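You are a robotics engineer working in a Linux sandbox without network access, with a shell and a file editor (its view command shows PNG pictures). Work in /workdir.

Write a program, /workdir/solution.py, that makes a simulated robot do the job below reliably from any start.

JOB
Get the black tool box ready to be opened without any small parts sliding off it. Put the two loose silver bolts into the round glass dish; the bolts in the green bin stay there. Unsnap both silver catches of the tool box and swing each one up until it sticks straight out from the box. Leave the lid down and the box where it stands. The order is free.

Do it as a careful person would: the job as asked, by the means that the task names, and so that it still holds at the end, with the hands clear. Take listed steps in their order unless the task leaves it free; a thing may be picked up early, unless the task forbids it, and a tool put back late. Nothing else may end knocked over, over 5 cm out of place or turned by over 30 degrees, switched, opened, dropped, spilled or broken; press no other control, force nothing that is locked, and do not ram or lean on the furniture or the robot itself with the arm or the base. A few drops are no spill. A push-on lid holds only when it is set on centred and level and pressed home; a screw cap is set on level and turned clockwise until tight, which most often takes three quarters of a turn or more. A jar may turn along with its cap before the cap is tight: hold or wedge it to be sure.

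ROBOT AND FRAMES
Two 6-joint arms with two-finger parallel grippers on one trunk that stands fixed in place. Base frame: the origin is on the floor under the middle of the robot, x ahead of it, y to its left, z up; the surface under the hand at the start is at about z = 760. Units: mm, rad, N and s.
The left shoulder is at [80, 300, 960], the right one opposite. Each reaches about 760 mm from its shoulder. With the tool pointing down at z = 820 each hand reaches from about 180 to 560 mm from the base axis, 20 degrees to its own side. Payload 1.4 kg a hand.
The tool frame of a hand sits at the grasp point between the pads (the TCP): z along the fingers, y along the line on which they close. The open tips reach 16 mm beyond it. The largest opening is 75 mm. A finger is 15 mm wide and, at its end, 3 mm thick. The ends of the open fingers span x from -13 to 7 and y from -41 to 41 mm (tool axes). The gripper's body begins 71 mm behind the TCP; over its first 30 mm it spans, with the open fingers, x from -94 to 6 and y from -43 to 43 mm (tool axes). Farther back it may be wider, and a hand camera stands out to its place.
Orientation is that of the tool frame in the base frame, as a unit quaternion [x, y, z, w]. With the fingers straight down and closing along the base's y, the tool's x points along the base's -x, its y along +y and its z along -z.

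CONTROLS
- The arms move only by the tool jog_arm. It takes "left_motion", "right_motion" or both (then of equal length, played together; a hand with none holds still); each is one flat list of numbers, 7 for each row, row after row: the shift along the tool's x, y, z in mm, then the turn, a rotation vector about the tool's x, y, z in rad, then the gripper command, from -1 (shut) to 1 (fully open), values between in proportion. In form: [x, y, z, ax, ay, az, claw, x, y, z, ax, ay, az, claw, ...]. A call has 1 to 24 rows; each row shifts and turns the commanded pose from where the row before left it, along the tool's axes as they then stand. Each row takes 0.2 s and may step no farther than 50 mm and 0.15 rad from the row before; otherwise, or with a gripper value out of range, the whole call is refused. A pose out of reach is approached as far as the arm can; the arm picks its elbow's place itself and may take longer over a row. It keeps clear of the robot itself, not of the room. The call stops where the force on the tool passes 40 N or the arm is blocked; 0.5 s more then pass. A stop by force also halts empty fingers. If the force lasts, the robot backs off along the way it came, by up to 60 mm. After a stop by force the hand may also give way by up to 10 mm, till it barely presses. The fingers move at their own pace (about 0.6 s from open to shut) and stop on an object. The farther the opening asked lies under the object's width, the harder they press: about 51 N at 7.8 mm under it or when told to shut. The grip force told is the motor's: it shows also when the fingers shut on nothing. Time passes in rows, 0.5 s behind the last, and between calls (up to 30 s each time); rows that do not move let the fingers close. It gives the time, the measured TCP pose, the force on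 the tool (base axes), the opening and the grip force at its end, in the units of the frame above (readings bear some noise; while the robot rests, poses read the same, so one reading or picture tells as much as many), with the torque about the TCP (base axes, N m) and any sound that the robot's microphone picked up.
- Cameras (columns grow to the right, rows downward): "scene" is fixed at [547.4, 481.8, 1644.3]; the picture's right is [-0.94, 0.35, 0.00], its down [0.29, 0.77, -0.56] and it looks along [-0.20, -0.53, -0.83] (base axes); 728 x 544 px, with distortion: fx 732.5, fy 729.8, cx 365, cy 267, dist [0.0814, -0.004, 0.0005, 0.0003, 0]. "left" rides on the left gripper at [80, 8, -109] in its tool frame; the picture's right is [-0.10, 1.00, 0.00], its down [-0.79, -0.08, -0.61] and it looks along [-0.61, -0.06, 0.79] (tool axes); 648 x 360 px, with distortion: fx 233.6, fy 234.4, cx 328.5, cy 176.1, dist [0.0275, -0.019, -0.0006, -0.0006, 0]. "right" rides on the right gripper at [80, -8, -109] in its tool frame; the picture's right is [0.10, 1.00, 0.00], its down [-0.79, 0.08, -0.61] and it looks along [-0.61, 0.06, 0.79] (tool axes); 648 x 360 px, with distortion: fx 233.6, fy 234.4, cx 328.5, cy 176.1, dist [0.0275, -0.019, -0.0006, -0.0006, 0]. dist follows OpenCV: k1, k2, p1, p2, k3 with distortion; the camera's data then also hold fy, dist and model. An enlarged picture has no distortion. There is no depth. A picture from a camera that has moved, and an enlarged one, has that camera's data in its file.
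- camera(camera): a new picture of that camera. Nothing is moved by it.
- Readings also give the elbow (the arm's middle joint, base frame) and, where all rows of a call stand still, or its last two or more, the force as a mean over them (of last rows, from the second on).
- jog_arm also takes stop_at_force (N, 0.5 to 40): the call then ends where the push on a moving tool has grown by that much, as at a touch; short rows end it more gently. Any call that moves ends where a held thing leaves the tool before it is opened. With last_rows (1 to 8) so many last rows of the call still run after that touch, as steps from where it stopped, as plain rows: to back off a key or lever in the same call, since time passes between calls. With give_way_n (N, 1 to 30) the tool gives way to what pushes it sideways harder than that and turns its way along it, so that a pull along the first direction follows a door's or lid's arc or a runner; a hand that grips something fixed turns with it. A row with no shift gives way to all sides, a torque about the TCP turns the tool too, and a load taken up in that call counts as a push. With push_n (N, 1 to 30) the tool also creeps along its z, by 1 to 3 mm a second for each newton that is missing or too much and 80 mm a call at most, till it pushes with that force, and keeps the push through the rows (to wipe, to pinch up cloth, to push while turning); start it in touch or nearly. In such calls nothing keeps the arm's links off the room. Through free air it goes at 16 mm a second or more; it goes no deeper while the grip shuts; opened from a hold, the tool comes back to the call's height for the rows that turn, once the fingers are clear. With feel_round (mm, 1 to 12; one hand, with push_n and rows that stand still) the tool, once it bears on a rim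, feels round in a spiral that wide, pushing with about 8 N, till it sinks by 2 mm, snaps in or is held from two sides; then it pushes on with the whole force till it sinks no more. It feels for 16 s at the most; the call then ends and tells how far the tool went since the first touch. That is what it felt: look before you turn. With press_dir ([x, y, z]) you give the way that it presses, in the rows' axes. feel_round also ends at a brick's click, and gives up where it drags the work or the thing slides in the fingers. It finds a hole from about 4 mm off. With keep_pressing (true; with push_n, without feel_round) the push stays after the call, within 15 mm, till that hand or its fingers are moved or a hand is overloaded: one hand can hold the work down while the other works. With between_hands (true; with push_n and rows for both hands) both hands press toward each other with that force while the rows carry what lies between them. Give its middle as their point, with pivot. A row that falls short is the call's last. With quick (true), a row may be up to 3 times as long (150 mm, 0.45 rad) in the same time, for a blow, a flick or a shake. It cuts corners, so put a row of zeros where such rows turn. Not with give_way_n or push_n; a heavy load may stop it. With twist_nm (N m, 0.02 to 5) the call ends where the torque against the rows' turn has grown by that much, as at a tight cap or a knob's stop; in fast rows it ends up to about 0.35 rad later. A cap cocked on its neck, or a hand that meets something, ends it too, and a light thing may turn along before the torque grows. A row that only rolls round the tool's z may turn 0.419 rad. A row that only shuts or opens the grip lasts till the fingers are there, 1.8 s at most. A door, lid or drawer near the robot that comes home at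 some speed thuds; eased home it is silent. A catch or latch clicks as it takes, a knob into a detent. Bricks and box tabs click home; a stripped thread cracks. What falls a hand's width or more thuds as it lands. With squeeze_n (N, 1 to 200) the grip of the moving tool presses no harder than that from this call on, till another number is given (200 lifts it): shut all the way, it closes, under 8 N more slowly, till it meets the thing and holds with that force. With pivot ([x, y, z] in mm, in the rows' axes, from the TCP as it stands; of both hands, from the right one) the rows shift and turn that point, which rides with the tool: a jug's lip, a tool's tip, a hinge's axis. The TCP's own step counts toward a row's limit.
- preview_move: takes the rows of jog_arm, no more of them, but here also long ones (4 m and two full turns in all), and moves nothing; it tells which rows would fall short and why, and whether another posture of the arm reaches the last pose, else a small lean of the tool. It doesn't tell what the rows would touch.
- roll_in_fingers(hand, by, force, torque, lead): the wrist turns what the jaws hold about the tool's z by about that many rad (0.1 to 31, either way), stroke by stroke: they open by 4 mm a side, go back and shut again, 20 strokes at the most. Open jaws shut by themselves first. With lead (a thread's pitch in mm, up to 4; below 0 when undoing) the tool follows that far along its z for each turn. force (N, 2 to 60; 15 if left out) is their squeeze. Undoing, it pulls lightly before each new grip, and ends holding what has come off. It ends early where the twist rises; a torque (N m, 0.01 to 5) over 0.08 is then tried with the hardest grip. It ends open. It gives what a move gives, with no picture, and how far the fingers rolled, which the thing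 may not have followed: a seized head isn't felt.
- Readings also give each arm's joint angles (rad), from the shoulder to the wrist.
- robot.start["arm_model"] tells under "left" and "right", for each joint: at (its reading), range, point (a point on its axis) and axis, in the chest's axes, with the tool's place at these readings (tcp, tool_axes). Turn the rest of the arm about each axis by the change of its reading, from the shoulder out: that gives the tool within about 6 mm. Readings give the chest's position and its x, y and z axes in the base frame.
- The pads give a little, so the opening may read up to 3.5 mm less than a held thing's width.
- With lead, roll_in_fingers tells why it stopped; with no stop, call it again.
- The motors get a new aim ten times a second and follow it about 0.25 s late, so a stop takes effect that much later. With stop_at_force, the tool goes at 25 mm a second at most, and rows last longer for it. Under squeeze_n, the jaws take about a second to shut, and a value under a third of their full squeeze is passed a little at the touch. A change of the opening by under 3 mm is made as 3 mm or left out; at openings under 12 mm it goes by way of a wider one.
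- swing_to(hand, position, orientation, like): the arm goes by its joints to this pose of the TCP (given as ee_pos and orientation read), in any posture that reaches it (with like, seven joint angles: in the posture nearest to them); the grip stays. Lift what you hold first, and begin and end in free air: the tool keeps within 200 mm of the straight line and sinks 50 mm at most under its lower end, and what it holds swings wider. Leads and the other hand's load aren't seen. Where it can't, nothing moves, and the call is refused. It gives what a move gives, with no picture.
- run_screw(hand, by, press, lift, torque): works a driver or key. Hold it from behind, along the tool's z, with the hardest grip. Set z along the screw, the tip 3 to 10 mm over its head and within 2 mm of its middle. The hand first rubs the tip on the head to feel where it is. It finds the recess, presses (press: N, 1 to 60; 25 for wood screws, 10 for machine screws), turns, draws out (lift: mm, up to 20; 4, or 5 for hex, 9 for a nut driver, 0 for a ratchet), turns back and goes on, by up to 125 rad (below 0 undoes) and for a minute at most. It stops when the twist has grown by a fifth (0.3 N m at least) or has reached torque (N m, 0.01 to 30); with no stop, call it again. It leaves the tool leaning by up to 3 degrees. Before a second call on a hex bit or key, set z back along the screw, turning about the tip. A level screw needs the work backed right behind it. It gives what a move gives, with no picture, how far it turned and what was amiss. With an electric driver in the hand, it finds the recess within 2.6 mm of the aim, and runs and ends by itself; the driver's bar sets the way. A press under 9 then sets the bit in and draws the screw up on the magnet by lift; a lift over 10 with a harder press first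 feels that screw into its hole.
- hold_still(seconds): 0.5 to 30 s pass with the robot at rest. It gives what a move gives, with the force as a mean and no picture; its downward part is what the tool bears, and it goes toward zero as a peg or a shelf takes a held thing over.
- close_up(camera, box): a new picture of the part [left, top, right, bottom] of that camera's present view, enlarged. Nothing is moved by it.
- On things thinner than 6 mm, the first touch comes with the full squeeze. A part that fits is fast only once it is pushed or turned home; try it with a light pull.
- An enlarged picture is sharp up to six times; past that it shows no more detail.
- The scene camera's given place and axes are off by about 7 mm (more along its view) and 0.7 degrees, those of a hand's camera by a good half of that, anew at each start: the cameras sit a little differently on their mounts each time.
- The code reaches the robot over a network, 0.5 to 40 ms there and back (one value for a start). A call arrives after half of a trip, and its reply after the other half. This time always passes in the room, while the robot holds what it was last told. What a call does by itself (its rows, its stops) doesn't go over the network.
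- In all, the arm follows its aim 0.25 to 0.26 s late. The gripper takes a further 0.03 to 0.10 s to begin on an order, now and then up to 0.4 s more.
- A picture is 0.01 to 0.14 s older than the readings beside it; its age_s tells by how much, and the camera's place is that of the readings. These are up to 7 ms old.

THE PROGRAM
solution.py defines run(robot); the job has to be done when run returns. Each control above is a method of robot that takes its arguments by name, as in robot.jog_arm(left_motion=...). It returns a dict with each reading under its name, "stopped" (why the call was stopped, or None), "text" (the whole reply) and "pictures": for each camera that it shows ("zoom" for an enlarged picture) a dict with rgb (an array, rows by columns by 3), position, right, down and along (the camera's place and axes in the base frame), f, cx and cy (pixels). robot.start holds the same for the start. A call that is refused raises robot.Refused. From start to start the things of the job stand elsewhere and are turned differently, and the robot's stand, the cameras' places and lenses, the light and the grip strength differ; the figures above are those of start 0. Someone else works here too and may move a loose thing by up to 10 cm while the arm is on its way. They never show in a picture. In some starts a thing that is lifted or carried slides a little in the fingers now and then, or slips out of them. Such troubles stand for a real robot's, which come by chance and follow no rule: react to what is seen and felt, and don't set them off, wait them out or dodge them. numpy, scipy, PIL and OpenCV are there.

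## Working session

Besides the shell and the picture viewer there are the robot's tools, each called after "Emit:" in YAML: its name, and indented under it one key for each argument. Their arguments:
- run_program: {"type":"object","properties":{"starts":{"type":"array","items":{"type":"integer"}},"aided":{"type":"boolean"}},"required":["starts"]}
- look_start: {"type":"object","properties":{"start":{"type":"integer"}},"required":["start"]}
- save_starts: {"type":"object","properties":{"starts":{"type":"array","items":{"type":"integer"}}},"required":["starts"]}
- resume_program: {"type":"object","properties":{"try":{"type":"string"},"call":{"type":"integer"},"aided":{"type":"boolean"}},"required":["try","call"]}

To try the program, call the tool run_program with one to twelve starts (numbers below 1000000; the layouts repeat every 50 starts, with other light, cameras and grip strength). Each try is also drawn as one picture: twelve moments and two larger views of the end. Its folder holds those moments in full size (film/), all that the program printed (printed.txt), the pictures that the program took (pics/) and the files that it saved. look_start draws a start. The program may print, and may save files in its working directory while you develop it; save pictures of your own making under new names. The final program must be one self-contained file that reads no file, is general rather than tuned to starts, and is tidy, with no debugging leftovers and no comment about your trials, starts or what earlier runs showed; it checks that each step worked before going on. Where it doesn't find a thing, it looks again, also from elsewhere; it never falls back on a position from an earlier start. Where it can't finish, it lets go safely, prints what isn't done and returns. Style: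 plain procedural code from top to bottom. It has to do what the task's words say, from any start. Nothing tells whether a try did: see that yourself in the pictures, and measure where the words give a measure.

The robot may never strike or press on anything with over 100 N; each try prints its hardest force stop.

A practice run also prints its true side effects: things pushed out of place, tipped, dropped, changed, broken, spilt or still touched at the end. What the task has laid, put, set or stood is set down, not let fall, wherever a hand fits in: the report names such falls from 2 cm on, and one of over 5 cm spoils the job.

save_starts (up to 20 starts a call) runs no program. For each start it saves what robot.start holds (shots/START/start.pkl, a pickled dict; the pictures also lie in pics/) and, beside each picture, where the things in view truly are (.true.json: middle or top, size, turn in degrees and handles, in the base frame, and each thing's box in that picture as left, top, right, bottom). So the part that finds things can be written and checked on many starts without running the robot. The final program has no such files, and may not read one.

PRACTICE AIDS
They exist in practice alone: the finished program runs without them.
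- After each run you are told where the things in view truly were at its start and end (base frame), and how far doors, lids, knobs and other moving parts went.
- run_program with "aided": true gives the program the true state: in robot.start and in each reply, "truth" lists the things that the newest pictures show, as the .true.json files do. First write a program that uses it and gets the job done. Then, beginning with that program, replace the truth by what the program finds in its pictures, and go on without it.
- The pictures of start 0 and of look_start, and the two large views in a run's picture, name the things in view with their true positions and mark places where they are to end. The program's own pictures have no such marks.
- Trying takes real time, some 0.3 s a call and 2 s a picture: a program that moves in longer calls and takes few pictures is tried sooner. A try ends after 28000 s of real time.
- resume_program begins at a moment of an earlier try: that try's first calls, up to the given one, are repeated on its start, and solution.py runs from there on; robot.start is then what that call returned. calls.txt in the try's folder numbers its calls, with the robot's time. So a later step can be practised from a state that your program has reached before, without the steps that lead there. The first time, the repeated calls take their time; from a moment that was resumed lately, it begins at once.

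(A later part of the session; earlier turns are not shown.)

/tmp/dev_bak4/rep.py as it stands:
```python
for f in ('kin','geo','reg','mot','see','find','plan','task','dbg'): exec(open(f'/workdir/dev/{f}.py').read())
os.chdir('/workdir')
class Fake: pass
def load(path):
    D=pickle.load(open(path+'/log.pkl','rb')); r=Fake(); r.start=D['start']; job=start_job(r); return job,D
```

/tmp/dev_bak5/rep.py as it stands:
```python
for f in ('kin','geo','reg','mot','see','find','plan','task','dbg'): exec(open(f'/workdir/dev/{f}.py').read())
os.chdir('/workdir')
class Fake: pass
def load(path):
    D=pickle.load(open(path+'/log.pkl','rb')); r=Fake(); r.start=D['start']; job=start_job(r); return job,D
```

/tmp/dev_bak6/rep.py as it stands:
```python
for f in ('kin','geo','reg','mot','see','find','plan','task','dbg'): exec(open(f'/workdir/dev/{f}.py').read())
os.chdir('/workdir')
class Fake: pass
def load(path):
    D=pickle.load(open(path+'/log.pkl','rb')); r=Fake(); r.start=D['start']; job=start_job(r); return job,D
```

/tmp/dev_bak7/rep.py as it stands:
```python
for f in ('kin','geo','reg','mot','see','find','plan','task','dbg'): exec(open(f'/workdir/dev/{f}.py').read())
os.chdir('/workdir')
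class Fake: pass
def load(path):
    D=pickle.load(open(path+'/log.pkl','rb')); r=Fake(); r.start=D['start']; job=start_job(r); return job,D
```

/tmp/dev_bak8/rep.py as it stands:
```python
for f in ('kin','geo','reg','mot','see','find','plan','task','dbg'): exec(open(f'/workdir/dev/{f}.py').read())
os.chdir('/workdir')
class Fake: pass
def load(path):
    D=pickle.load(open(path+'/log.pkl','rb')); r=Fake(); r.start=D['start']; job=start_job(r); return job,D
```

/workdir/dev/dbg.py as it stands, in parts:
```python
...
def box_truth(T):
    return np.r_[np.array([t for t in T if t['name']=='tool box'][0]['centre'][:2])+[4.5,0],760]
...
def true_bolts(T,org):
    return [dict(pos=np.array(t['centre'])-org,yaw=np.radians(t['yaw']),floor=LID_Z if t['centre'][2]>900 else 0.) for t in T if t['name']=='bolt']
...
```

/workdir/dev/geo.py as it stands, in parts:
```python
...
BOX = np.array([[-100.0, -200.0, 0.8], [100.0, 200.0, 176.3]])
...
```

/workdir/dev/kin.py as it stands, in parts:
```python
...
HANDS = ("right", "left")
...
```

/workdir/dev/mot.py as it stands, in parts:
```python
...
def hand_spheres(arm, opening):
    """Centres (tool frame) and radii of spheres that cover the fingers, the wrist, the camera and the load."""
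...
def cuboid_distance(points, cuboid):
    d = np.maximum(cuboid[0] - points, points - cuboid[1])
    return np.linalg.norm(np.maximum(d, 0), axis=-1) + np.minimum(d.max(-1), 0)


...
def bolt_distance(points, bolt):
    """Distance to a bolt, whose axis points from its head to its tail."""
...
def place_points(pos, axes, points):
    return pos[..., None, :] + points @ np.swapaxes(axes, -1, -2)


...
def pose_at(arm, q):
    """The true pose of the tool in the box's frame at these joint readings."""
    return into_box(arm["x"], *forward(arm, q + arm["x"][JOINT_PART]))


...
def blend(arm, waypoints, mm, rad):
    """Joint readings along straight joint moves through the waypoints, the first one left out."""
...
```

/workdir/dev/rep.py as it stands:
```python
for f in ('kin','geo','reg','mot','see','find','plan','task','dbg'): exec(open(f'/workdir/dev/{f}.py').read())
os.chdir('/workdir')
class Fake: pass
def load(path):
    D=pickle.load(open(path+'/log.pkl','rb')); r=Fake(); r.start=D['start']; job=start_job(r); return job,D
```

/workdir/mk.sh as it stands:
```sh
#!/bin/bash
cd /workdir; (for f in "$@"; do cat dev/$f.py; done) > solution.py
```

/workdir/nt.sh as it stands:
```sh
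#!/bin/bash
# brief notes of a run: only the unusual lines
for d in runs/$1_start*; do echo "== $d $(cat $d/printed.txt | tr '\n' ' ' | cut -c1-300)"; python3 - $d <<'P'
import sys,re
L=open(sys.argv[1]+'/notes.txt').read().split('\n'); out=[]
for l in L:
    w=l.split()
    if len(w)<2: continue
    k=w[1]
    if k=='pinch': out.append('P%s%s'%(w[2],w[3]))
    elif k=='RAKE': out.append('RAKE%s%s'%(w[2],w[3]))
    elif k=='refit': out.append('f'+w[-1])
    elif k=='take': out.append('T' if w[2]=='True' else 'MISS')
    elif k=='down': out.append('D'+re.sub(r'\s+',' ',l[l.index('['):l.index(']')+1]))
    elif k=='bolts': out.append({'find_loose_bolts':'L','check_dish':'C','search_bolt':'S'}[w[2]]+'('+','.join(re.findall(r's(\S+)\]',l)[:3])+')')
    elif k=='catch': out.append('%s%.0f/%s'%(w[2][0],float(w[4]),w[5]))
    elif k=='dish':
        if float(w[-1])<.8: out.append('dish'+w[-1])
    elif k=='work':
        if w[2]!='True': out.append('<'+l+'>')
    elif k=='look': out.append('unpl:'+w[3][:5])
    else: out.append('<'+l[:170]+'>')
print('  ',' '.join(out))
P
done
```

```bash
cd /workdir; ./nt.sh 041 | cut -c1-400; cat > /tmp/t71.py <<'E'
exec(open('/workdir/dev/rep.py').read())
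job,D=load('runs/041_start8023'); org=box_truth(D['start']['truth'])
B0=true_bolts(D['start']['truth'],org); print([b['pos'] for b in B0])
last=None
for l in D['log']:
    tb=[tuple(b['pos'][:2].round()) for b in true_bolts(l['truth'] or [],org)]
    if tb and tb!=last: print(round(l['read']['t']),l['cam'],l['tag'],[(int(a),int(b)) for a,b in tb]); last=tb
g=[]
for h in HANDS:
    arm=job[h]; arm['x']=[l['x'] for l in D['log'] if l['cam']==h and 'x' in l][-1]
    for m in D['mov']:
        if m['h']==h:
            pos,axes=pose_at(arm,m['path']); c,r=hand_spheres(arm,75)
            g.append(((bolt_distance(place_points(pos,axes,c),B0[1])-r).min().round(),m['t'],m['tag']))
print(sorted(g)[:4])
E
python3 /tmp/t71.py | head -20
```

```text
== runs/041_start8003 
   r0/0.99 r32/0.99 r90/0.70 r83/0.75 r91/0.70 r97/0.68 r91/0.70 l1/0.99 l31/0.99 l90/0.68 l85/0.72 l93/0.69 l95/0.52 l94/0.71
== runs/041_start8004 
   r1/0.97 r32/0.99 r91/0.63 r82/0.70 r90/0.58 r98/0.46 r98/0.74 r92/0.57 l4/0.96 l33/0.97 l89/0.59 l84/0.69 l94/0.47 l90/0.67 l100/0.49 l96/0.61 l92/0.36 l91/0.67
== runs/041_start8022 
   r0/0.99 r32/0.99 r82/0.80 r92/0.72 r82/0.79 r91/0.72 r95/0.72 r91/0.75 l0/0.99 l33/0.99 l92/0.71 l83/0.79 l91/0.73 l92/0.57
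== runs/041_start8023 
   r4/0.97 r32/0.98 r89/0.63 r86/0.66 r93/0.61 r97/0.52 r95/0.69 r92/0.56 l0/0.99 l30/0.99 l93/0.65 l86/0.72 l93/0.59 l96/0.51 l96/0.68 l91/0.62
[array([-15.5, -99. , 185. ]), array([ -72.5, -171. ,  185. ])]
6 right calibrate/look [(-16, -99), (-72, -171)]
57 right measure_catch/look [(-16, -99), (-72, -170)]
74 right measure_catch/look [(-16, -98), (-72, -170)]
113 right measure_catch/look [(-16, -98), (-72, -169)]
120 right work_catch/look [(-14, -97), (-6, -143)]
192 left measure_catch/look [(-12, -98), (-4, -144)]
[(np.float64(21.0), 29.8, 'work_catch/swing_catch'), (np.float64(21.0), 30.7, 'work_catch'), (np.float64(22.0), 119.5, 'work_catch/travel'), (np.float64(30.0), 51.2, 'work_catch/swing_catch')]
```

```bash
cd /workdir; cat > /tmp/t72.py <<'E'
exec(open('/workdir/dev/rep.py').read())
job,D=load('runs/041_start8023'); org=box_truth(D['start']['truth'])
B0=true_bolts(D['start']['truth'],org)
arm=job['right']; arm['x']=[l['x'] for l in D['log'] if l['cam']=='right' and 'x' in l and l['read']['t']<121][-1]
M=[m for m in D['mov'] if m['h']=='right']
for a,m in zip(M[:-1],M[1:]):
    if 108<m['t']<122:
        P=blend(arm,[a['path'][-1],*m['path']],4,0.02); pos,axes=pose_at(arm,P); c,r=hand_spheres(arm,54)
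        d=bolt_distance(place_points(pos,axes,c),B0[1])-r; k,j=np.unravel_index(d.argmin(),d.shape)
        print(m['t'],m['tag'],len(m['path']),pos[0],pos[-1],'min %.1f'%d.min(),'at',pos[k],'part',c[j],r[j],'box %.1f'%(cuboid_distance(place_points(pos,axes,c),BOX)-r).min(),m['f'])
E
python3 /tmp/t72.py | head -20; ls runs/041_start8023/film | head -20
```

```text
108.5 work_catch 1 [-156.43 -111.87  156.21] [-156.43 -111.87  156.21] min 47.9 at [-156.43 -111.87  156.21] part [ -6.  -30.   15.5] 0.0 box 39.8 [-0.4, -0.7, -4.4]
110.2 work_catch 6 [-160.06 -111.9   156.65] [-221.52 -113.28  163.86] min 50.7 at [-160.06 -111.9   156.65] part [ -6.  -30.   15.5] 0.0 box 43.4 [3.4, 3.9, -2.1]
112.2 measure_catch/travel 6 [-219.28 -112.4   164.1 ] [-199.61 -137.48  215.25] min 63.3 at [-188.83 -120.52  190.34] part [ -6.  -30.   15.5] 0.0 box 64.4 [3.3, 4.1, -0.5]
115.2 measure_catch/travel 3 [-198.47 -138.01  215.7 ] [-180.59 -149.07  224.87] min 57.8 at [-180.59 -149.07  224.87] part [ -6.  -30.   15.5] 0.0 box 64.1 [-5.4, -2.0, -2.7]
119.5 work_catch/travel 10 [-178.26 -147.2   222.9 ] [-211.99 -111.86  161.52] min 29.8 at [-150.36 -114.68  199.19] part [  7.  -30.   15.5] 0.0 box 26.5 [1.5, 1.1, 1.7]
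00_0s.png
01_18s.png
02_40s.png
03_57s.png
04_73s.png
05_90s.png
06_115s.png
07_139s.png
08_168s.png
09_197s.png
10_244s.png
11_271s.png
```

```bash
cd /workdir; ./mk.sh kin geo reg mot see find plan task dbg spy; python3 -c "import solution"; cp -r dev /tmp/dev_bak9
```

```text
(no output)
```

Emit:
run_program:
  starts: [7027,7028,7029,7030,7031,7032,7033,7034,7035,7036,7037,7038]

```text
start 7027: the program ran to its end; ended at 204 s after 153 calls; force stops 0; side effects: none; picture: runs/042_start7027/film.png
truly, at the start (base frame, mm): bolt middle [540.0, 16.0, 945.0], turned -109.0 degrees; glass dish middle [612.0, -346.0, 772.0], turned -80.0 degrees; bolt middle [523.0, -110.0, 945.0], turned -177.0 degrees; right tool box catch middle [469.0, -62.0, 870.0], turned to -0.0 degrees (shut 0.0, open 100.0); left tool box catch middle [469.0, 162.0, 870.0], turned to -0.0 degrees (shut 0.0, open 100.0); debug probe middle [678.0, -304.0, 764.0], turned -90.0 degrees; cream debug wire middle [736.0, -219.0, 782.0]; green debug wire middle [740.0, -222.0, 785.0]; blue debug wire middle [739.0, -220.0, 780.0]; tool box lid middle [579.0, 50.0, 925.0], turned to -0.0 degrees (shut 0.0, open 105.0); tool box middle [575.0, 50.0, 820.0], turned -90.0 degrees; orange jumper wire middle [759.0, -149.0, 849.0]; red power plug middle [780.0, -395.0, 764.0], turned -90.0 degrees; pink jumper wire middle [779.0, -123.0, 859.0]; long white jumper wire middle [777.0, -118.0, 864.0]; small logic chip middle [804.0, -158.0, 886.0], turned -90.0 degrees
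truly, at the end (base frame, mm): bolt middle [607.0, -361.0, 773.0], turned 141.0 degrees; glass dish middle [612.0, -348.0, 772.0], turned -79.0 degrees; bolt middle [618.0, -340.0, 773.0], turned 150.0 degrees; right tool box catch middle [449.0, -63.0, 906.0], turned to 90.9 degrees (shut 0.0, open 100.0); left tool box catch middle [448.0, 161.0, 907.0], turned to 92.6 degrees (shut 0.0, open 100.0); tool box lid middle [578.0, 50.0, 925.0], turned to -0.0 degrees (shut 0.0, open 105.0)
truly, parts that move: right tool box catch turns from 0 (shut) to 100 (open) degrees: -0 at the start, -0 to 91.1 on the way, 90.9 at the end; left tool box catch turns from 0 (shut) to 100 (open) degrees: -0 at the start, -0 to 92.6 on the way, 92.6 at the end; tool box lid turns from 0 (shut) to 105 (open) degrees: -0 at the start, -0 to -0 on the way, -0 at the end; lamp shade turns from 0 (shut) to 40 (open) degrees: 0 at the start, 0 to 0 on the way, 0 at the end; tweezer leg turns from 0 (shut) to 4 (open) degrees: 0 at the start, 0 to 0 on the way, 0 at the end

start 7028: the program ran to its end; ended at 257 s after 194 calls; force stops 0; side effects: none; picture: runs/042_start7028/film.png
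truly, at the start (base frame, mm): bolt middle [718.0, -55.0, 945.0], turned 80.0 degrees; glass dish middle [589.0, -382.0, 772.0], turned -159.0 degrees; bolt middle [582.0, -109.0, 945.0], turned 47.0 degrees; right tool box catch middle [519.0, -62.0, 870.0], turned to -0.0 degrees (shut 0.0, open 100.0); left tool box catch middle [519.0, 162.0, 870.0], turned to -0.0 degrees (shut 0.0, open 100.0); tool box lid middle [629.0, 50.0, 925.0], turned to -0.0 degrees (shut 0.0, open 105.0); tool box middle [625.0, 50.0, 820.0], turned -90.0 degrees; debug probe middle [728.0, -304.0, 764.0], turned -90.0 degrees; cream debug wire middle [786.0, -219.0, 782.0]; green debug wire middle [790.0, -222.0, 785.0]; blue debug wire middle [789.0, -220.0, 780.0]; purple debug wire middle [792.0, -222.0, 778.0]; orange jumper wire middle [809.0, -149.0, 849.0]
truly, at the end (base frame, mm): bolt middle [592.0, -395.0, 773.0], turned -20.0 degrees; glass dish middle [589.0, -382.0, 772.0], turned -159.0 degrees; bolt middle [601.0, -375.0, 773.0], turned -26.0 degrees; right tool box catch middle [499.0, -62.0, 905.0], turned to 88.8 degrees (shut 0.0, open 100.0); left tool box catch middle [499.0, 162.0, 906.0], turned to 91.3 degrees (shut 0.0, open 100.0); tool box lid middle [629.0, 50.0, 925.0], turned to -0.0 degrees (shut 0.0, open 105.0)
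truly, parts that move: right tool box catch turns from 0 (shut) to 100 (open) degrees: -0 at the start, -0 to 89.2 on the way, 88.8 at the end; left tool box catch turns from 0 (shut) to 100 (open) degrees: -0 at the start, -0 to 91.3 on the way, 91.3 at the end; tool box lid turns from 0 (shut) to 105 (open) degrees: -0 at the start, -0 to -0 on the way, -0 at the end; lamp shade turns from 0 (shut) to 40 (open) degrees: 0 at the start, 0 to 0 on the way, 0 at the end; tweezer leg turns from 0 (shut) to 4 (open) degrees: 0 at the start, 0 to 0 on the way, 0 at the end

start 7029: the program ran to its end; ended at 253 s after 176 calls; force stops 0; side effects: none; picture: runs/042_start7029/film.png
truly, at the start (base frame, mm): bolt middle [692.0, -33.0, 945.0], turned 100.0 degrees; glass dish middle [576.0, -279.0, 772.0], turned -17.0 degrees; bolt middle [578.0, -23.0, 945.0], turned -134.0 degrees; right tool box catch middle [519.0, -62.0, 870.0], turned to -0.0 degrees (shut 0.0, open 100.0); left tool box catch middle [519.0, 162.0, 870.0], turned to -0.0 degrees (shut 0.0, open 100.0); tool box lid middle [629.0, 50.0, 925.0], turned to -0.0 degrees (shut 0.0, open 105.0); debug probe middle [728.0, -304.0, 764.0], turned -90.0 degrees; tool box middle [625.0, 50.0, 820.0], turned -90.0 degrees; cream debug wire middle [786.0, -219.0, 782.0]; green debug wire middle [790.0, -222.0, 785.0]; blue debug wire middle [789.0, -220.0, 780.0]; purple debug wire middle [792.0, -222.0, 778.0]; orange jumper wire middle [809.0, -149.0, 849.0]
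truly, at the end (base frame, mm): bolt middle [564.0, -267.0, 773.0], turned 50.0 degrees; glass dish middle [576.0, -279.0, 772.0], turned -17.0 degrees; bolt middle [578.0, -289.0, 773.0], turned -136.0 degrees; right tool box catch middle [499.0, -62.0, 905.0], turned to 88.9 degrees (shut 0.0, open 100.0); left tool box catch middle [499.0, 162.0, 907.0], turned to 91.8 degrees (shut 0.0, open 100.0); tool box lid middle [629.0, 50.0, 925.0], turned to -0.0 degrees (shut 0.0, open 105.0)
truly, parts that move: right tool box catch turns from 0 (shut) to 100 (open) degrees: -0 at the start, -0 to 89.2 on the way, 88.9 at the end; left tool box catch turns from 0 (shut) to 100 (open) degrees: -0 at the start, -0 to 91.8 on the way, 91.8 at the end; tool box lid turns from 0 (shut) to 105 (open) degrees: -0 at the start, -0 to -0 on the way, -0 at the end; lamp shade turns from 0 (shut) to 40 (open) degrees: 0 at the start, 0 to 0 on the way, 0 at the end; tweezer leg turns from 0 (shut) to 4 (open) degrees: 0 at the start, 0 to 0 on the way, 0 at the end

start 7030: the program ran to its end; ended at 283 s after 219 calls; force stops 0; side effects: bin of bolts bolt2 was dropped, not set down; picture: runs/042_start7030/film.png
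truly, at the start (base frame, mm): bolt middle [654.0, -104.0, 945.0], turned -133.0 degrees; glass dish middle [632.0, -346.0, 772.0], turned 49.0 degrees; bolt middle [574.0, -98.0, 945.0], turned 62.0 degrees; right tool box catch middle [519.0, -112.0, 870.0], turned to -0.0 degrees (shut 0.0, open 100.0); left tool box catch middle [519.0, 112.0, 870.0], turned to -0.0 degrees (shut 0.0, open 100.0); debug probe middle [728.0, -354.0, 764.0], turned -90.0 degrees; tool box lid middle [629.0, 0.0, 925.0], turned to -0.0 degrees (shut 0.0, open 105.0); tool box middle [625.0, 0.0, 820.0], turned -90.0 degrees; cream debug wire middle [786.0, -269.0, 782.0]; green debug wire middle [790.0, -272.0, 785.0]; blue debug wire middle [789.0, -270.0, 780.0]; purple debug wire middle [792.0, -272.0, 778.0]; orange jumper wire middle [809.0, -199.0, 849.0]; long white jumper wire middle [827.0, -168.0, 864.0]; pink jumper wire middle [829.0, -173.0, 859.0]
truly, at the end (base frame, mm): bolt middle [634.0, -337.0, 771.0], turned 168.0 degrees; glass dish middle [632.0, -346.0, 772.0], turned 49.0 degrees; bolt middle [632.0, -359.0, 769.0], turned 174.0 degrees; right tool box catch middle [499.0, -112.0, 906.0], turned to 91.0 degrees (shut 0.0, open 100.0); left tool box catch middle [499.0, 112.0, 907.0], turned to 92.3 degrees (shut 0.0, open 100.0)
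truly, parts that move: right tool box catch turns from 0 (shut) to 100 (open) degrees: -0 at the start, -0 to 91.6 on the way, 91 at the end; left tool box catch turns from 0 (shut) to 100 (open) degrees: -0 at the start, -0 to 92.3 on the way, 92.3 at the end; tool box lid turns from 0 (shut) to 105 (open) degrees: -0 at the start, -0 to -0 on the way, -0 at the end; lamp shade turns from 0 (shut) to 40 (open) degrees: 0 at the start, 0 to 0 on the way, 0 at the end; tweezer leg turns from 0 (shut) to 4 (open) degrees: 0 at the start, 0 to 0 on the way, 0 at the end

start 7031: the program ran to its end; ended at 211 s after 160 calls; force stops 0; side effects: none; picture: runs/042_start7031/film.png
truly, at the start (base frame, mm): bolt middle [553.0, -132.0, 945.0], turned -153.0 degrees; glass dish middle [605.0, -382.0, 772.0], turned -52.0 degrees; bolt middle [565.0, 16.0, 945.0], turned -90.0 degrees; right tool box catch middle [519.0, -62.0, 870.0], turned to -0.0 degrees (shut 0.0, open 100.0); left tool box catch middle [519.0, 162.0, 870.0], turned to -0.0 degrees (shut 0.0, open 100.0); tool box lid middle [629.0, 50.0, 925.0], turned to -0.0 degrees (shut 0.0, open 105.0); tool box middle [625.0, 50.0, 820.0], turned -90.0 degrees; debug probe middle [728.0, -304.0, 764.0], turned -90.0 degrees; orange jumper wire middle [809.0, -149.0, 849.0]
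truly, at the end (base frame, mm): bolt middle [600.0, -389.0, 773.0], turned 140.0 degrees; glass dish middle [605.0, -382.0, 772.0], turned -52.0 degrees; bolt middle [611.0, -369.0, 773.0], turned 145.0 degrees; right tool box catch middle [499.0, -62.0, 907.0], turned to 91.6 degrees (shut 0.0, open 100.0); left tool box catch middle [499.0, 162.0, 907.0], turned to 92.1 degrees (shut 0.0, open 100.0); tool box lid middle [629.0, 50.0, 925.0], turned to -0.0 degrees (shut 0.0, open 105.0)
truly, parts that move: right tool box catch turns from 0 (shut) to 100 (open) degrees: -0 at the start, -0 to 91.9 on the way, 91.6 at the end; left tool box catch turns from 0 (shut) to 100 (open) degrees: -0 at the start, -0 to 92.1 on the way, 92.1 at the end; tool box lid turns from 0 (shut) to 105 (open) degrees: -0 at the start, -0 to -0 on the way, -0 at the end; lamp shade turns from 0 (shut) to 40 (open) degrees: 0 at the start, 0 to 0 on the way, 0 at the end; tweezer leg turns from 0 (shut) to 4 (open) degrees: 0 at the start, 0 to 0 on the way, 0 at the end

start 7032: the program ran to its end; ended at 244 s after 175 calls; force stops 0; side effects: none; picture: runs/042_start7032/film.png
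truly, at the start (base frame, mm): bolt middle [693.0, 18.0, 945.0], turned 46.0 degrees; glass dish middle [535.0, -218.0, 772.0], turned -40.0 degrees; bolt middle [577.0, 28.0, 945.0], turned 168.0 degrees; right tool box catch middle [519.0, -12.0, 870.0], turned to -0.0 degrees (shut 0.0, open 100.0); left tool box catch middle [519.0, 212.0, 870.0], turned to -0.0 degrees (shut 0.0, open 100.0); tool box lid middle [629.0, 100.0, 925.0], turned to -0.0 degrees (shut 0.0, open 105.0); tool box middle [625.0, 100.0, 820.0], turned -90.0 degrees; debug probe middle [728.0, -254.0, 764.0], turned -90.0 degrees; cream debug wire middle [786.0, -169.0, 782.0]; green debug wire middle [790.0, -172.0, 785.0]; blue debug wire middle [789.0, -170.0, 780.0]; purple debug wire middle [792.0, -172.0, 778.0]; flux brush middle [719.0, -560.0, 766.0], turned -90.0 degrees
truly, at the end (base frame, mm): bolt middle [536.0, -205.0, 773.0], turned -1.0 degrees; glass dish middle [535.0, -218.0, 772.0], turned -40.0 degrees; bolt middle [533.0, -228.0, 773.0], turned 179.0 degrees; right tool box catch middle [498.0, -12.0, 905.0], turned to 89.4 degrees (shut 0.0, open 100.0); left tool box catch middle [497.0, 212.0, 906.0], turned to 90.3 degrees (shut 0.0, open 100.0); tool box lid middle [628.0, 100.0, 925.0], turned to -0.0 degrees (shut 0.0, open 105.0)
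truly, parts that move: right tool box catch turns from 0 (shut) to 100 (open) degrees: -0 at the start, -0 to 89.7 on the way, 89.4 at the end; left tool box catch turns from 0 (shut) to 100 (open) degrees: -0 at the start, -0 to 90.3 on the way, 90.3 at the end; tool box lid turns from 0 (shut) to 105 (open) degrees: -0 at the start, -0 to -0 on the way, -0 at the end; lamp shade turns from 0 (shut) to 40 (open) degrees: 0 at the start, 0 to 0 on the way, 0 at the end; tweezer leg turns from 0 (shut) to 4 (open) degrees: 0 at the start, 0 to 0 on the way, 0 at the end

start 7033: the program ran to its end; ended at 205 s after 154 calls; force stops 0; side effects: none; picture: runs/042_start7033/film.png
truly, at the start (base frame, mm): bolt middle [596.0, -139.0, 945.0], turned 76.0 degrees; glass dish middle [580.0, -392.0, 772.0], turned -47.0 degrees; bolt middle [507.0, -15.0, 945.0], turned -46.0 degrees; right tool box catch middle [469.0, -112.0, 870.0], turned to -0.0 degrees (shut 0.0, open 100.0); left tool box catch middle [469.0, 112.0, 870.0], turned to -0.0 degrees (shut 0.0, open 100.0); tool box lid middle [579.0, 0.0, 925.0], turned to -0.0 degrees (shut 0.0, open 105.0); cream debug wire middle [736.0, -269.0, 782.0]; green debug wire middle [740.0, -272.0, 785.0]; blue debug wire middle [739.0, -270.0, 780.0]; tool box middle [575.0, 0.0, 820.0], turned -90.0 degrees; purple debug wire middle [742.0, -272.0, 778.0]; orange jumper wire middle [759.0, -199.0, 849.0]; long white jumper wire middle [777.0, -168.0, 864.0]; pink jumper wire middle [779.0, -173.0, 859.0]; purple wire middle [782.0, -167.0, 802.0]; small logic chip middle [804.0, -208.0, 886.0], turned -90.0 degrees
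truly, at the end (base frame, mm): bolt middle [586.0, -405.0, 773.0], turned 6.0 degrees; glass dish middle [580.0, -392.0, 772.0], turned -47.0 degrees; bolt middle [584.0, -383.0, 773.0], turned 2.0 degrees; right tool box catch middle [449.0, -111.0, 906.0], turned to 91.2 degrees (shut 0.0, open 100.0); left tool box catch middle [449.0, 113.0, 907.0], turned to 92.2 degrees (shut 0.0, open 100.0); tool box lid middle [579.0, 0.0, 925.0], turned to -0.0 degrees (shut 0.0, open 105.0)
truly, parts that move: right tool box catch turns from 0 (shut) to 100 (open) degrees: -0 at the start, -0 to 91.6 on the way, 91.2 at the end; left tool box catch turns from 0 (shut) to 100 (open) degrees: -0 at the start, -0 to 92.2 on the way, 92.2 at the end; tool box lid turns from 0 (shut) to 105 (open) degrees: -0 at the start, -0 to -0 on the way, -0 at the end; lamp shade turns from 0 (shut) to 40 (open) degrees: 0 at the start, 0 to 0 on the way, 0 at the end

start 7034: the program ran to its end; ended at 257 s after 186 calls; force stops 0; side effects: none; picture: runs/042_start7034/film.png
truly, at the start (base frame, mm): bolt middle [730.0, -31.0, 945.0], turned -9.0 degrees; glass dish middle [576.0, -279.0, 772.0], turned -35.0 degrees; bolt middle [660.0, -92.0, 945.0], turned -68.0 degrees; right tool box catch middle [569.0, -62.0, 870.0], turned to -0.0 degrees (shut 0.0, open 100.0); left tool box catch middle [569.0, 162.0, 870.0], turned to -0.0 degrees (shut 0.0, open 100.0); tool box lid middle [679.0, 50.0, 925.0], turned to -0.0 degrees (shut 0.0, open 105.0); tool box middle [675.0, 50.0, 820.0], turned -90.0 degrees; debug probe middle [778.0, -304.0, 764.0], turned -90.0 degrees
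truly, at the end (base frame, mm): bolt middle [583.0, -286.0, 773.0], turned 56.0 degrees; glass dish middle [576.0, -279.0, 772.0], turned -35.0 degrees; bolt middle [567.0, -266.0, 772.0], turned 54.0 degrees; right tool box catch middle [549.0, -62.0, 906.0], turned to 89.9 degrees (shut 0.0, open 100.0); left tool box catch middle [549.0, 162.0, 906.0], turned to 91.1 degrees (shut 0.0, open 100.0)
truly, parts that move: right tool box catch turns from 0 (shut) to 100 (open) degrees: -0 at the start, -0 to 90.2 on the way, 89.9 at the end; left tool box catch turns from 0 (shut) to 100 (open) degrees: -0 at the start, -0 to 91.1 on the way, 91.1 at the end; tool box lid turns from 0 (shut) to 105 (open) degrees: -0 at the start, -0 to -0 on the way, -0 at the end; lamp shade turns from 0 (shut) to 40 (open) degrees: 0 at the start, 0 to 0 on the way, 0 at the end; tweezer leg turns from 0 (shut) to 4 (open) degrees: 0 at the start, 0 to 0 on the way, 0 at the end

start 7035: the program ran to its end; ended at 240 s after 172 calls; force stops 0; side effects: none; picture: runs/042_start7035/film.png
truly, at the start (base frame, mm): bolt middle [576.0, 13.0, 945.0], turned 158.0 degrees; glass dish middle [494.0, -246.0, 772.0], turned 23.0 degrees; bolt middle [513.0, 44.0, 945.0], turned 98.0 degrees; right tool box catch middle [469.0, -12.0, 870.0], turned to -0.0 degrees (shut 0.0, open 100.0); left tool box catch middle [469.0, 212.0, 870.0], turned to -0.0 degrees (shut 0.0, open 100.0); debug probe middle [678.0, -254.0, 764.0], turned -90.0 degrees; tool box lid middle [579.0, 100.0, 925.0], turned to -0.0 degrees (shut 0.0, open 105.0); tool box middle [575.0, 100.0, 820.0], turned -90.0 degrees; cream debug wire middle [736.0, -169.0, 782.0];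 green debug wire middle [740.0, -172.0, 785.0]; blue debug wire middle [739.0, -170.0, 780.0]; purple debug wire middle [742.0, -172.0, 778.0]; red power plug middle [780.0, -345.0, 764.0], turned -90.0 degrees; flux brush middle [669.0, -560.0, 766.0], turned -90.0 degrees; orange jumper wire middle [759.0, -99.0, 849.0]; pink jumper wire middle [779.0, -73.0, 859.0]
truly, at the end (base frame, mm): bolt middle [486.0, -253.0, 771.0], turned 124.0 degrees; glass dish middle [494.0, -246.0, 772.0], turned 23.0 degrees; bolt middle [503.0, -243.0, 773.0], turned -61.0 degrees; right tool box catch middle [449.0, -12.0, 906.0], turned to 90.4 degrees (shut 0.0, open 100.0); left tool box catch middle [449.0, 212.0, 907.0], turned to 92.9 degrees (shut 0.0, open 100.0); tool box lid middle [579.0, 100.0, 925.0], turned to -0.0 degrees (shut 0.0, open 105.0); tool box middle [575.0, 100.0, 820.0], turned -90.0 degrees
truly, parts that move: right tool box catch turns from 0 (shut) to 100 (open) degrees: -0 at the start, -0 to 90.8 on the way, 90.4 at the end; left tool box catch turns from 0 (shut) to 100 (open) degrees: -0 at the start, -0 to 92.9 on the way, 92.9 at the end; tool box lid turns from 0 (shut) to 105 (open) degrees: -0 at the start, -0 to -0 on the way, -0 at the end; lamp shade turns from 0 (shut) to 40 (open) degrees: 0 at the start, 0 to 0 on the way, 0 at the end; tweezer leg turns from 0 (shut) to 4 (open) degrees: 0 at the start, 0 to 0 on the way, 0 at the end

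start 7036: the program ran to its end; ended at 215 s after 156 calls; force stops 0; side effects: none; picture: runs/042_start7036/film.png
truly, at the start (base frame, mm): bolt middle [547.0, 36.0, 945.0], turned 104.0 degrees; glass dish middle [626.0, -255.0, 772.0], turned 158.0 degrees; bolt middle [598.0, -25.0, 945.0], turned -95.0 degrees; right tool box catch middle [519.0, -12.0, 870.0], turned to -0.0 degrees (shut 0.0, open 100.0); left tool box catch middle [519.0, 212.0, 870.0], turned to -0.0 degrees (shut 0.0, open 100.0); tool box lid middle [629.0, 100.0, 925.0], turned to -0.0 degrees (shut 0.0, open 105.0); tool box middle [625.0, 100.0, 820.0], turned -90.0 degrees; debug probe middle [728.0, -254.0, 764.0], turned -90.0 degrees; cream debug wire middle [786.0, -169.0, 782.0]; green debug wire middle [790.0, -172.0, 785.0]; blue debug wire middle [789.0, -170.0, 780.0]; purple debug wire middle [792.0, -172.0, 778.0]; flux brush middle [719.0, -560.0, 766.0], turned -90.0 degrees; USB dock middle [818.0, 185.0, 775.0], turned -90.0 degrees
truly, at the end (base frame, mm): bolt middle [628.0, -235.0, 772.0], turned -2.0 degrees; glass dish middle [626.0, -255.0, 772.0], turned 158.0 degrees; bolt middle [625.0, -261.0, 773.0], turned 167.0 degrees; right tool box catch middle [501.0, -12.0, 906.0], turned to 90.5 degrees (shut 0.0, open 100.0); left tool box catch middle [500.0, 212.0, 906.0], turned to 90.8 degrees (shut 0.0, open 100.0); tool box lid middle [630.0, 100.0, 925.0], turned to -0.0 degrees (shut 0.0, open 105.0)
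truly, parts that move: right tool box catch turns from 0 (shut) to 100 (open) degrees: -0 at the start, -0 to 90.8 on the way, 90.5 at the end; left tool box catch turns from 0 (shut) to 100 (open) degrees: -0 at the start, -0 to 90.8 on the way, 90.8 at the end; tool box lid turns from 0 (shut) to 105 (open) degrees: -0 at the start, -0 to -0 on the way, -0 at the end; lamp shade turns from 0 (shut) to 40 (open) degrees: 0 at the start, 0 to 0 on the way, 0 at the end; tweezer leg turns from 0 (shut) to 4 (open) degrees: 0 at the start, 0 to 0 on the way, 0 at the end

start 7037: the program ran to its end; ended at 237 s after 165 calls; force stops 0; side effects: none; picture: runs/042_start7037/film.png
truly, at the start (base frame, mm): bolt middle [696.0, -32.0, 945.0], turned 171.0 degrees; glass dish middle [575.0, -397.0, 772.0], turned 18.0 degrees; bolt middle [583.0, -52.0, 945.0], turned -41.0 degrees; right tool box catch middle [519.0, -112.0, 870.0], turned to -0.0 degrees (shut 0.0, open 100.0); left tool box catch middle [519.0, 112.0, 870.0], turned to -0.0 degrees (shut 0.0, open 100.0); debug probe middle [728.0, -354.0, 764.0], turned -90.0 degrees; tool box lid middle [629.0, 0.0, 925.0], turned to -0.0 degrees (shut 0.0, open 105.0); tool box middle [625.0, 0.0, 820.0], turned -90.0 degrees; cream debug wire middle [786.0, -269.0, 782.0]; green debug wire middle [790.0, -272.0, 785.0]; blue debug wire middle [789.0, -270.0, 780.0]; purple debug wire middle [792.0, -272.0, 778.0]; orange jumper wire middle [809.0, -199.0, 849.0]
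truly, at the end (base frame, mm): bolt middle [568.0, -387.0, 773.0], turned -163.0 degrees; glass dish middle [575.0, -397.0, 772.0], turned 18.0 degrees; bolt middle [585.0, -406.0, 773.0], turned 24.0 degrees; right tool box catch middle [499.0, -112.0, 907.0], turned to 92.0 degrees (shut 0.0, open 100.0); left tool box catch middle [499.0, 112.0, 907.0], turned to 92.4 degrees (shut 0.0, open 100.0)
truly, parts that move: right tool box catch turns from 0 (shut) to 100 (open) degrees: -0 at the start, -0 to 92.3 on the way, 92 at the end; left tool box catch turns from 0 (shut) to 100 (open) degrees: -0 at the start, -0 to 92.4 on the way, 92.4 at the end; tool box lid turns from 0 (shut) to 105 (open) degrees: -0 at the start, -0 to -0 on the way, -0 at the end; lamp shade turns from 0 (shut) to 40 (open) degrees: 0 at the start, 0 to 0 on the way, 0 at the end; tweezer leg turns from 0 (shut) to 4 (open) degrees: 0 at the start, 0 to 0 on the way, 0 at the end

start 7038: the program ran to its end; ended at 235 s after 185 calls; force stops 0; side effects: none; picture: runs/042_start7038/film.png
truly, at the start (base frame, mm): bolt middle [701.0, -117.0, 945.0], turned 141.0 degrees; glass dish middle [561.0, -257.0, 772.0], turned 137.0 degrees; bolt middle [639.0, -37.0, 945.0], turned 75.0 degrees; right tool box catch middle [569.0, -62.0, 870.0], turned to -0.0 degrees (shut 0.0, open 100.0); left tool box catch middle [569.0, 162.0, 870.0], turned to -0.0 degrees (shut 0.0, open 100.0); tool box lid middle [679.0, 50.0, 925.0], turned to -0.0 degrees (shut 0.0, open 105.0); tool box middle [675.0, 50.0, 820.0], turned -90.0 degrees; debug probe middle [778.0, -304.0, 764.0], turned -90.0 degrees
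truly, at the end (base frame, mm): bolt middle [555.0, -264.0, 773.0], turned 147.0 degrees; glass dish middle [561.0, -257.0, 772.0], turned 137.0 degrees; bolt middle [569.0, -250.0, 773.0], turned -39.0 degrees; right tool box catch middle [548.0, -62.0, 906.0], turned to 90.5 degrees (shut 0.0, open 100.0); left tool box catch middle [548.0, 162.0, 907.0], turned to 91.9 degrees (shut 0.0, open 100.0)
truly, parts that move: right tool box catch turns from 0 (shut) to 100 (open) degrees: -0 at the start, -0 to 90.8 on the way, 90.5 at the end; left tool box catch turns from 0 (shut) to 100 (open) degrees: -0 at the start, -0 to 91.9 on the way, 91.9 at the end; tool box lid turns from 0 (shut) to 105 (open) degrees: -0 at the start, -0 to -0 on the way, -0 at the end; lamp shade turns from 0 (shut) to 40 (open) degrees: 0 at the start, 0 to 0 on the way, 0 at the end; tweezer leg turns from 0 (shut) to 4 (open) degrees: 0 at the start, 0 to 0 on the way, 0 at the end
```

```bash
cd /workdir; ./nt.sh 042 | cut -c1-700; cat runs/042_start7030/notes.txt | cut -c1-230 | head -40
```

```text
== runs/042_start7027 
   L(1.26,1.24) Prc0.2 f0.73 T D[ 1.1 -1.1 1.2] C(1.11,0.34) L(1.24) Prc0.4 f0.79 T dish0.75 D[ 1.3 -0.1 1. ] C(1.12,1.05,0.35) r0/0.99 r32/0.99 r89/0.67 l0/0.99 l32/0.99 l92/0.63
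== runs/042_start7028 
   L(1.23,1.13,0.45) Prc0.2 f0.69 T D[0.8 0.3 0.4] C(1.08,0.32) L(1.13,0.43) RAKErrc5.0 unpl:hover f0.67 L(1.15,0.45,0.43) Prc0.5 f0.73 T D[ 0.7 -0.4 1.1] C(1.09,1.07,0.32) r1/0.98 r33/0.99 r86/0.70 l4/0.96 <210.8 work False [54.0, 39.7, 53.8, 53.8]> l4/0.96 l34/0.97 l88/0.55
== runs/042_start7029 
   L(1.21,1.15,0.46) Prc0.3 f0.06 < 30.7 hover False> L(1.15,1.09,0.45) Prc0.5 f0.86 T D[-1.1 0.2 -0.8] C(0.99,0.26) L(1.15,0.44) RAKErrc5.0 f0.80 L(1.08,0.44) Prc1.0 f0.87 T D[0.5 0.9 0.1] C(1.02,1.01,0.30) r1/0.95 r33/0.98 r87/0.64 l1/0.97 l34/0.98 l90/0.58
== runs/042_start7030 
   L(1.19,1.13) Prc0.2 f0.82 T < 43.3 STOP lay_in_dish/travel stopped in row 6 (right hand): the held thing left the tool; the commanded pose is now the measured one [] [ -28.9 -221.4  224. ]> < 43.3 SOUND lay_in_dish/travel {'heard': 'thud'}> < 43.3 travel False lay_in_dish> C(1.12) L(1.18) Prc0.4 f0.79 T < 73.5 STOP lay_in_dish/travel stopped in row 6 (right hand): the held thing left the tool; the commanded pose is now the measured one [] [  23.  -276.9  208.6]> < 73.5 SOUND lay_in_dish/travel {'heard': 'thud'}> < 73.5 travel False lay_in_dish> C(1.11) C(1.01) C(1.10) dish0.77 C(0.86) L() C(1.11) C(1.04) C(1.15) dish0.77 C(0.86) S() S() S() S() S(1.05,0.99,0.80) Prc0.7 unpl:hover f0.60 T 
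== runs/042_start7031 
   L(1.17,1.16) Prc0.2 f0.78 T D[0.5 0.2 0.7] C(1.11,0.27) L(1.16) Prc0.5 f0.79 T D[ 0.5 -1. 0.4] C(1.09,1.07) r0/0.99 r30/0.99 r90/0.69 l1/0.97 l32/0.98 l91/0.49 l93/0.68
== runs/042_start7032 
   L(1.16,0.96,0.46) Prc0.4 f0.64 T D[ 0.8 -0.3 -0.3] C(1.11,0.28) L(0.94,0.45) RAKErrc5.0 f0.61 L(1.21,0.47) Prc0.3 f0.67 T D[-1.3 0.2 -1.7] C(1.06,1.02,0.33) r5/0.97 r33/0.97 r88/0.67 l0/0.95 l34/0.97 l89/0.55 l88/0.71
== runs/042_start7033 
   L(1.21,1.18) Prc0.3 f0.86 T D[1.4 0.5 1.2] C(1.15,0.38,0.23) L(1.17) Prc0.3 f0.89 T D[-0.2 0.4 0. ] C(1.13,1.12,0.38) r0/0.99 r32/0.99 r89/0.64 l1/0.99 l32/0.99 l92/0.60
== runs/042_start7034 
   L(1.15,1.10,0.41) Prc2.7 f0.61 T dish0.77 D[ 0. 0.2 -0.4] C(1.08,0.44,0.30) L(1.18,0.41,0.39) RAKErrc5.1 f0.73 L(1.19,0.42,0.40) Prc0.9 f0.83 T D[-0.8 0.7 -2.2] C(1.03,0.98,0.43) r1/0.98 r30/0.99 r85/0.75 r88/0.70 l0/0.98 l34/0.98 l91/0.59
== runs/042_start7035 
   L(1.15,0.65,0.48) Prc0.5 f0.04 < 28.7 hover False> L(1.16,0.64,0.47) Prc0.3 f0.89 T D[ 0.8 -1.6 0.1] C(1.14,0.26) L(0.64,0.47) C(1.12,0.28) S(1.18) Prc3.7 f0.72 T D[ 5.2 -0.6 0.3] C(1.11,1.09,0.34) r1/0.98 r32/0.99 r90/0.66 l0/0.98 l32/0.99 l92/0.55 l92/0.73
== runs/042_start7036 
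   L(1.20,1.18,0.42) Prc0.7 f0.81 T D[ 0.8 -0.3 0.4] C(1.15,0.37,0.26) L(1.19,0.42) Prc1.1 f0.82 T D[-1.7 -0.9 -0. ] C(1.13,1.11) r0/0.99 r31/0.99 r89/0.74 l0/0.97 l32/0.99 l88/0.57
== runs/042_start7037 
   L(1.21,1.08) Prc0.7 f0.87 T D[1. 0.3 0.6] C(1.05,0.32,0.29) L(1.10) RAKErrc5.3 f0.72 L(1.20) Prc0.4 f0.77 T D[-0. -0.3 -2.2] C(1.07,1.02,0.33) r0/0.98 r30/0.99 r90/0.68 l0/0.98 l31/0.99 l91/0.58
== runs/042_start7038 
   L(1.03,1.02,0.43) Prc1.3 f0.80 T D[ 0.2 -0.7 -0.2] C(1.07) L(1.01,0.41,0.40) Prc2.0 f0.72 T D[3.5 0.4 3.6] C(1.07,1.04) r1/0.98 r33/0.99 r85/0.76 r90/0.62 l0/0.99 l33/0.99 l92/0.64
 17.8 dish locate_dish #3 [   7.3 -346.7   -2.2] 0.86
 19.6 bolts find_loose_bolts #5 [24 -105 y228 c0.08 s1.19] [-58 -97 y65 c0.04 s1.13]
 19.6 pinch r c0.2 t31 sl4 sk1 s-1 a-0 op35 J5 -16 J6 -38 gap34/12
 30.1 refit #6 [ 1.  -1.3 -0.8] 0.82
 38.8 take True 8.4
 43.3 STOP lay_in_dish/travel stopped in row 6 (right hand): the held thing left the tool; the commanded pose is now the measured one [] [ -28.9 -221.4  224. ]
 43.3 SOUND lay_in_dish/travel {'heard': 'thud'}
 43.3 travel False lay_in_dish
 46.6 dish check_dish #7 [   4.9 -347.3   -0.2] 1.00
 46.6 bolts check_dish #8 [2 -359 y174 c0.17 s1.12]
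 51.7 bolts find_loose_bolts #10 [24 -105 y228 c0.07 s1.18]
 51.7 pinch r c0.4 t47 sl2 sk0 s-1 a0 op34 J5 -22 J6 -24 gap16/12
 59.3 refit #11 [-0.3 -0.2 -0.7] 0.79
 68.9 take True 8.4
 73.5 STOP lay_in_dish/travel stopped in row 6 (right hand): the held thing left the tool; the commanded pose is now the measured one [] [  23.  -276.9  208.6]
 73.5 SOUND lay_in_dish/travel {'heard': 'thud'}
 73.5 travel False lay_in_dish
 76.6 dish check_dish #12 [   5.  -347.7   -0.5] 1.00
 76.6 bolts check_dish #13 [3 -359 y174 c0.16 s1.11]
 80.6 dish check_dish #14 [   5.3 -348.6   -0.6] 1.00
 80.6 bolts check_dish #15 [3 -359 y174 c0.20 s1.01]
 85.5 dish check_dish #16 [   5.5 -346.1   -0.5] 1.00
 85.5 bolts check_dish #17 [2 -358 y174 c0.22 s1.10]
 89.5 dish check_dish #18 [   7.1 -346.7    0.1] 0.77
 89.5 bolts check_dish #19 [4 -358 y174 c0.15 s0.86]
 94.6 bolts find_loose_bolts #21 
 99.9 dish check_dish #22 [   6.7 -347.    -0.2] 1.00
 99.9 bolts check_dish #23 [4 -358 y174 c0.18 s1.11]
103.7 dish check_dish #24 [   6.6 -348.4    0.1] 1.00
103.7 bolts check_dish #25 [4 -359 y174 c0.19 s1.04]
108.3 dish check_dish #26 [   5.  -345.7   -0.3] 1.00
108.3 bolts check_dish #27 [1 -358 y174 c0.20 s1.15]
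112.1 dish check_dish #28 [   7.5 -347.    -0.3] 0.77
112.1 bolts check_dish #29 [4 -358 y173 c0.14 s0.86]
118.5 bolts search_bolt #31 
121.6 bolts search_bolt #33 
124.6 bolts search_bolt #35 
127.7 bolts search_bolt #37 
134.0 bolts search_bolt #39 [4 -359 y174 c0.14 s1.05] [19 -226 y200 c0.25 s0.99] [94 -338 y96 c1.02 s0.80]
138.6 pinch r c0.7 t45 sl14 sk2 s-0 a-0 op30 J5 -20 J6 -1 gap10/9
```

View /workdir/runs/042_start7030/film.png

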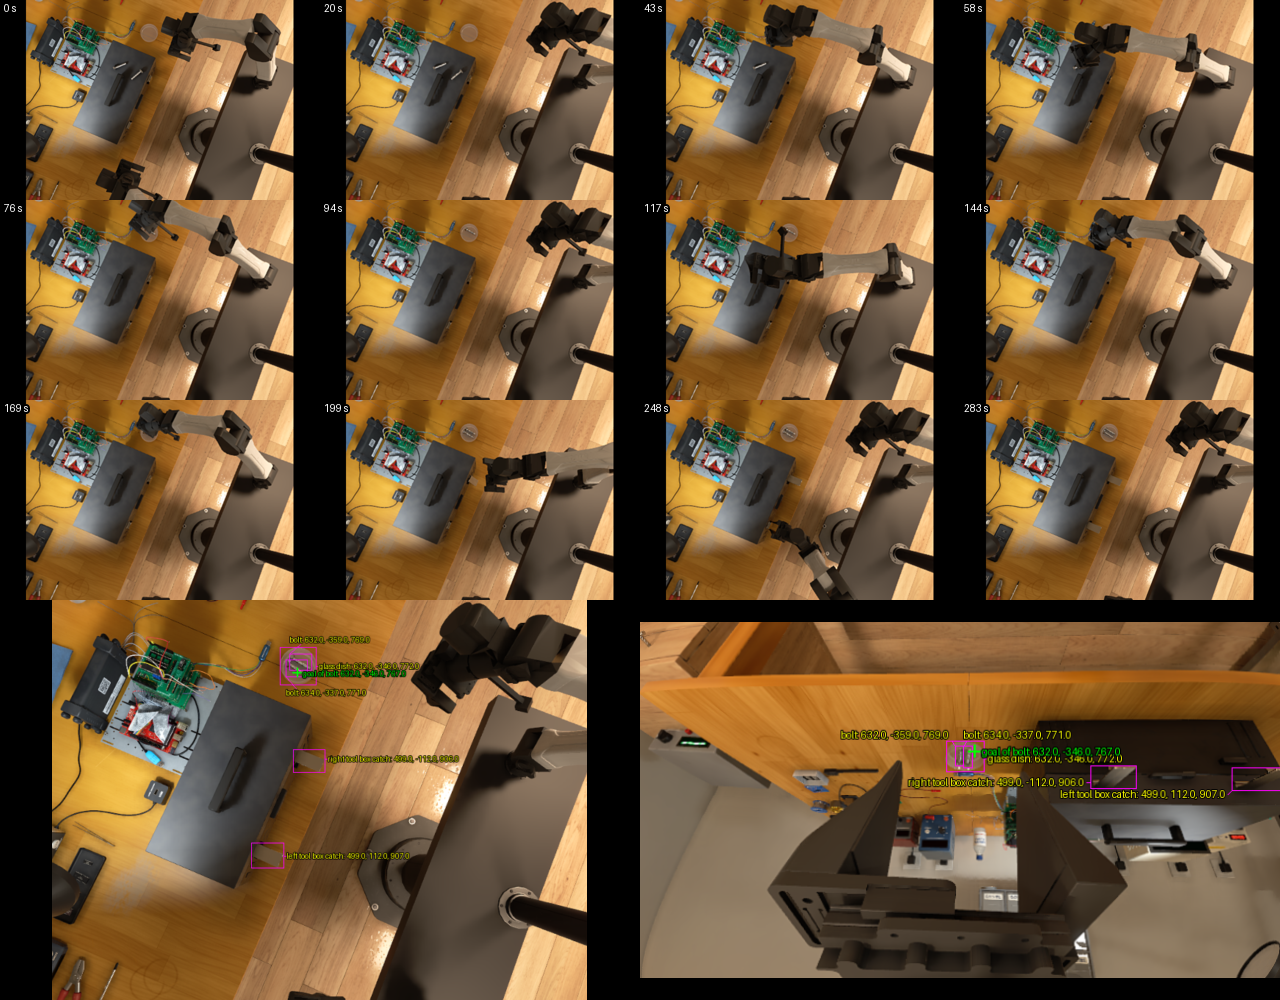

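```bash
cd /workdir; cat > /tmp/t73.py <<'E'
exec(open('/workdir/dev/rep.py').read())
R=[]
for d in sorted(glob.glob('runs/039_*')+glob.glob('runs/040_*')+glob.glob('runs/042_*')):
    D=pickle.load(open(d+'/log.pkl','rb')); M=D['mov']
    for i,m in enumerate(M[:-1]):
        if m['tag'].endswith('lay_in_dish/travel') and 'set_down' in M[i+1]['tag']:
            j=i+1
            while 'set_down' in M[j+1]['tag']: j+=1
            k=i
            while 'take_bolt' not in M[k]['tag']: k-=1
            R.append((m['pose'][0][2]-M[j-1]['pose'][0][2],np.linalg.norm((m['pose'][0]-M[j-1]['pose'][0])[:2]),m['t']-M[k]['t'],M[i+1]['t']-m['t'],M[j-1]['t']-M[i+1]['t'],len(m['path'])))
R=np.array(R); print(len(R)); print(np.percentile(R,[0,10,50,90,100],axis=0))
E
python3 /tmp/t73.py
```

```text
71
[[33.99  2.42  4.1   2.1   3.6   4.  ]
 [38.83 13.14  4.7   2.4   5.    9.  ]
 [47.14 29.62  5.4   2.6   6.2  11.  ]
 [57.37 35.29  7.1   2.8   7.9  18.  ]
 [60.45 40.94 16.9   3.    9.8  34.  ]]
```

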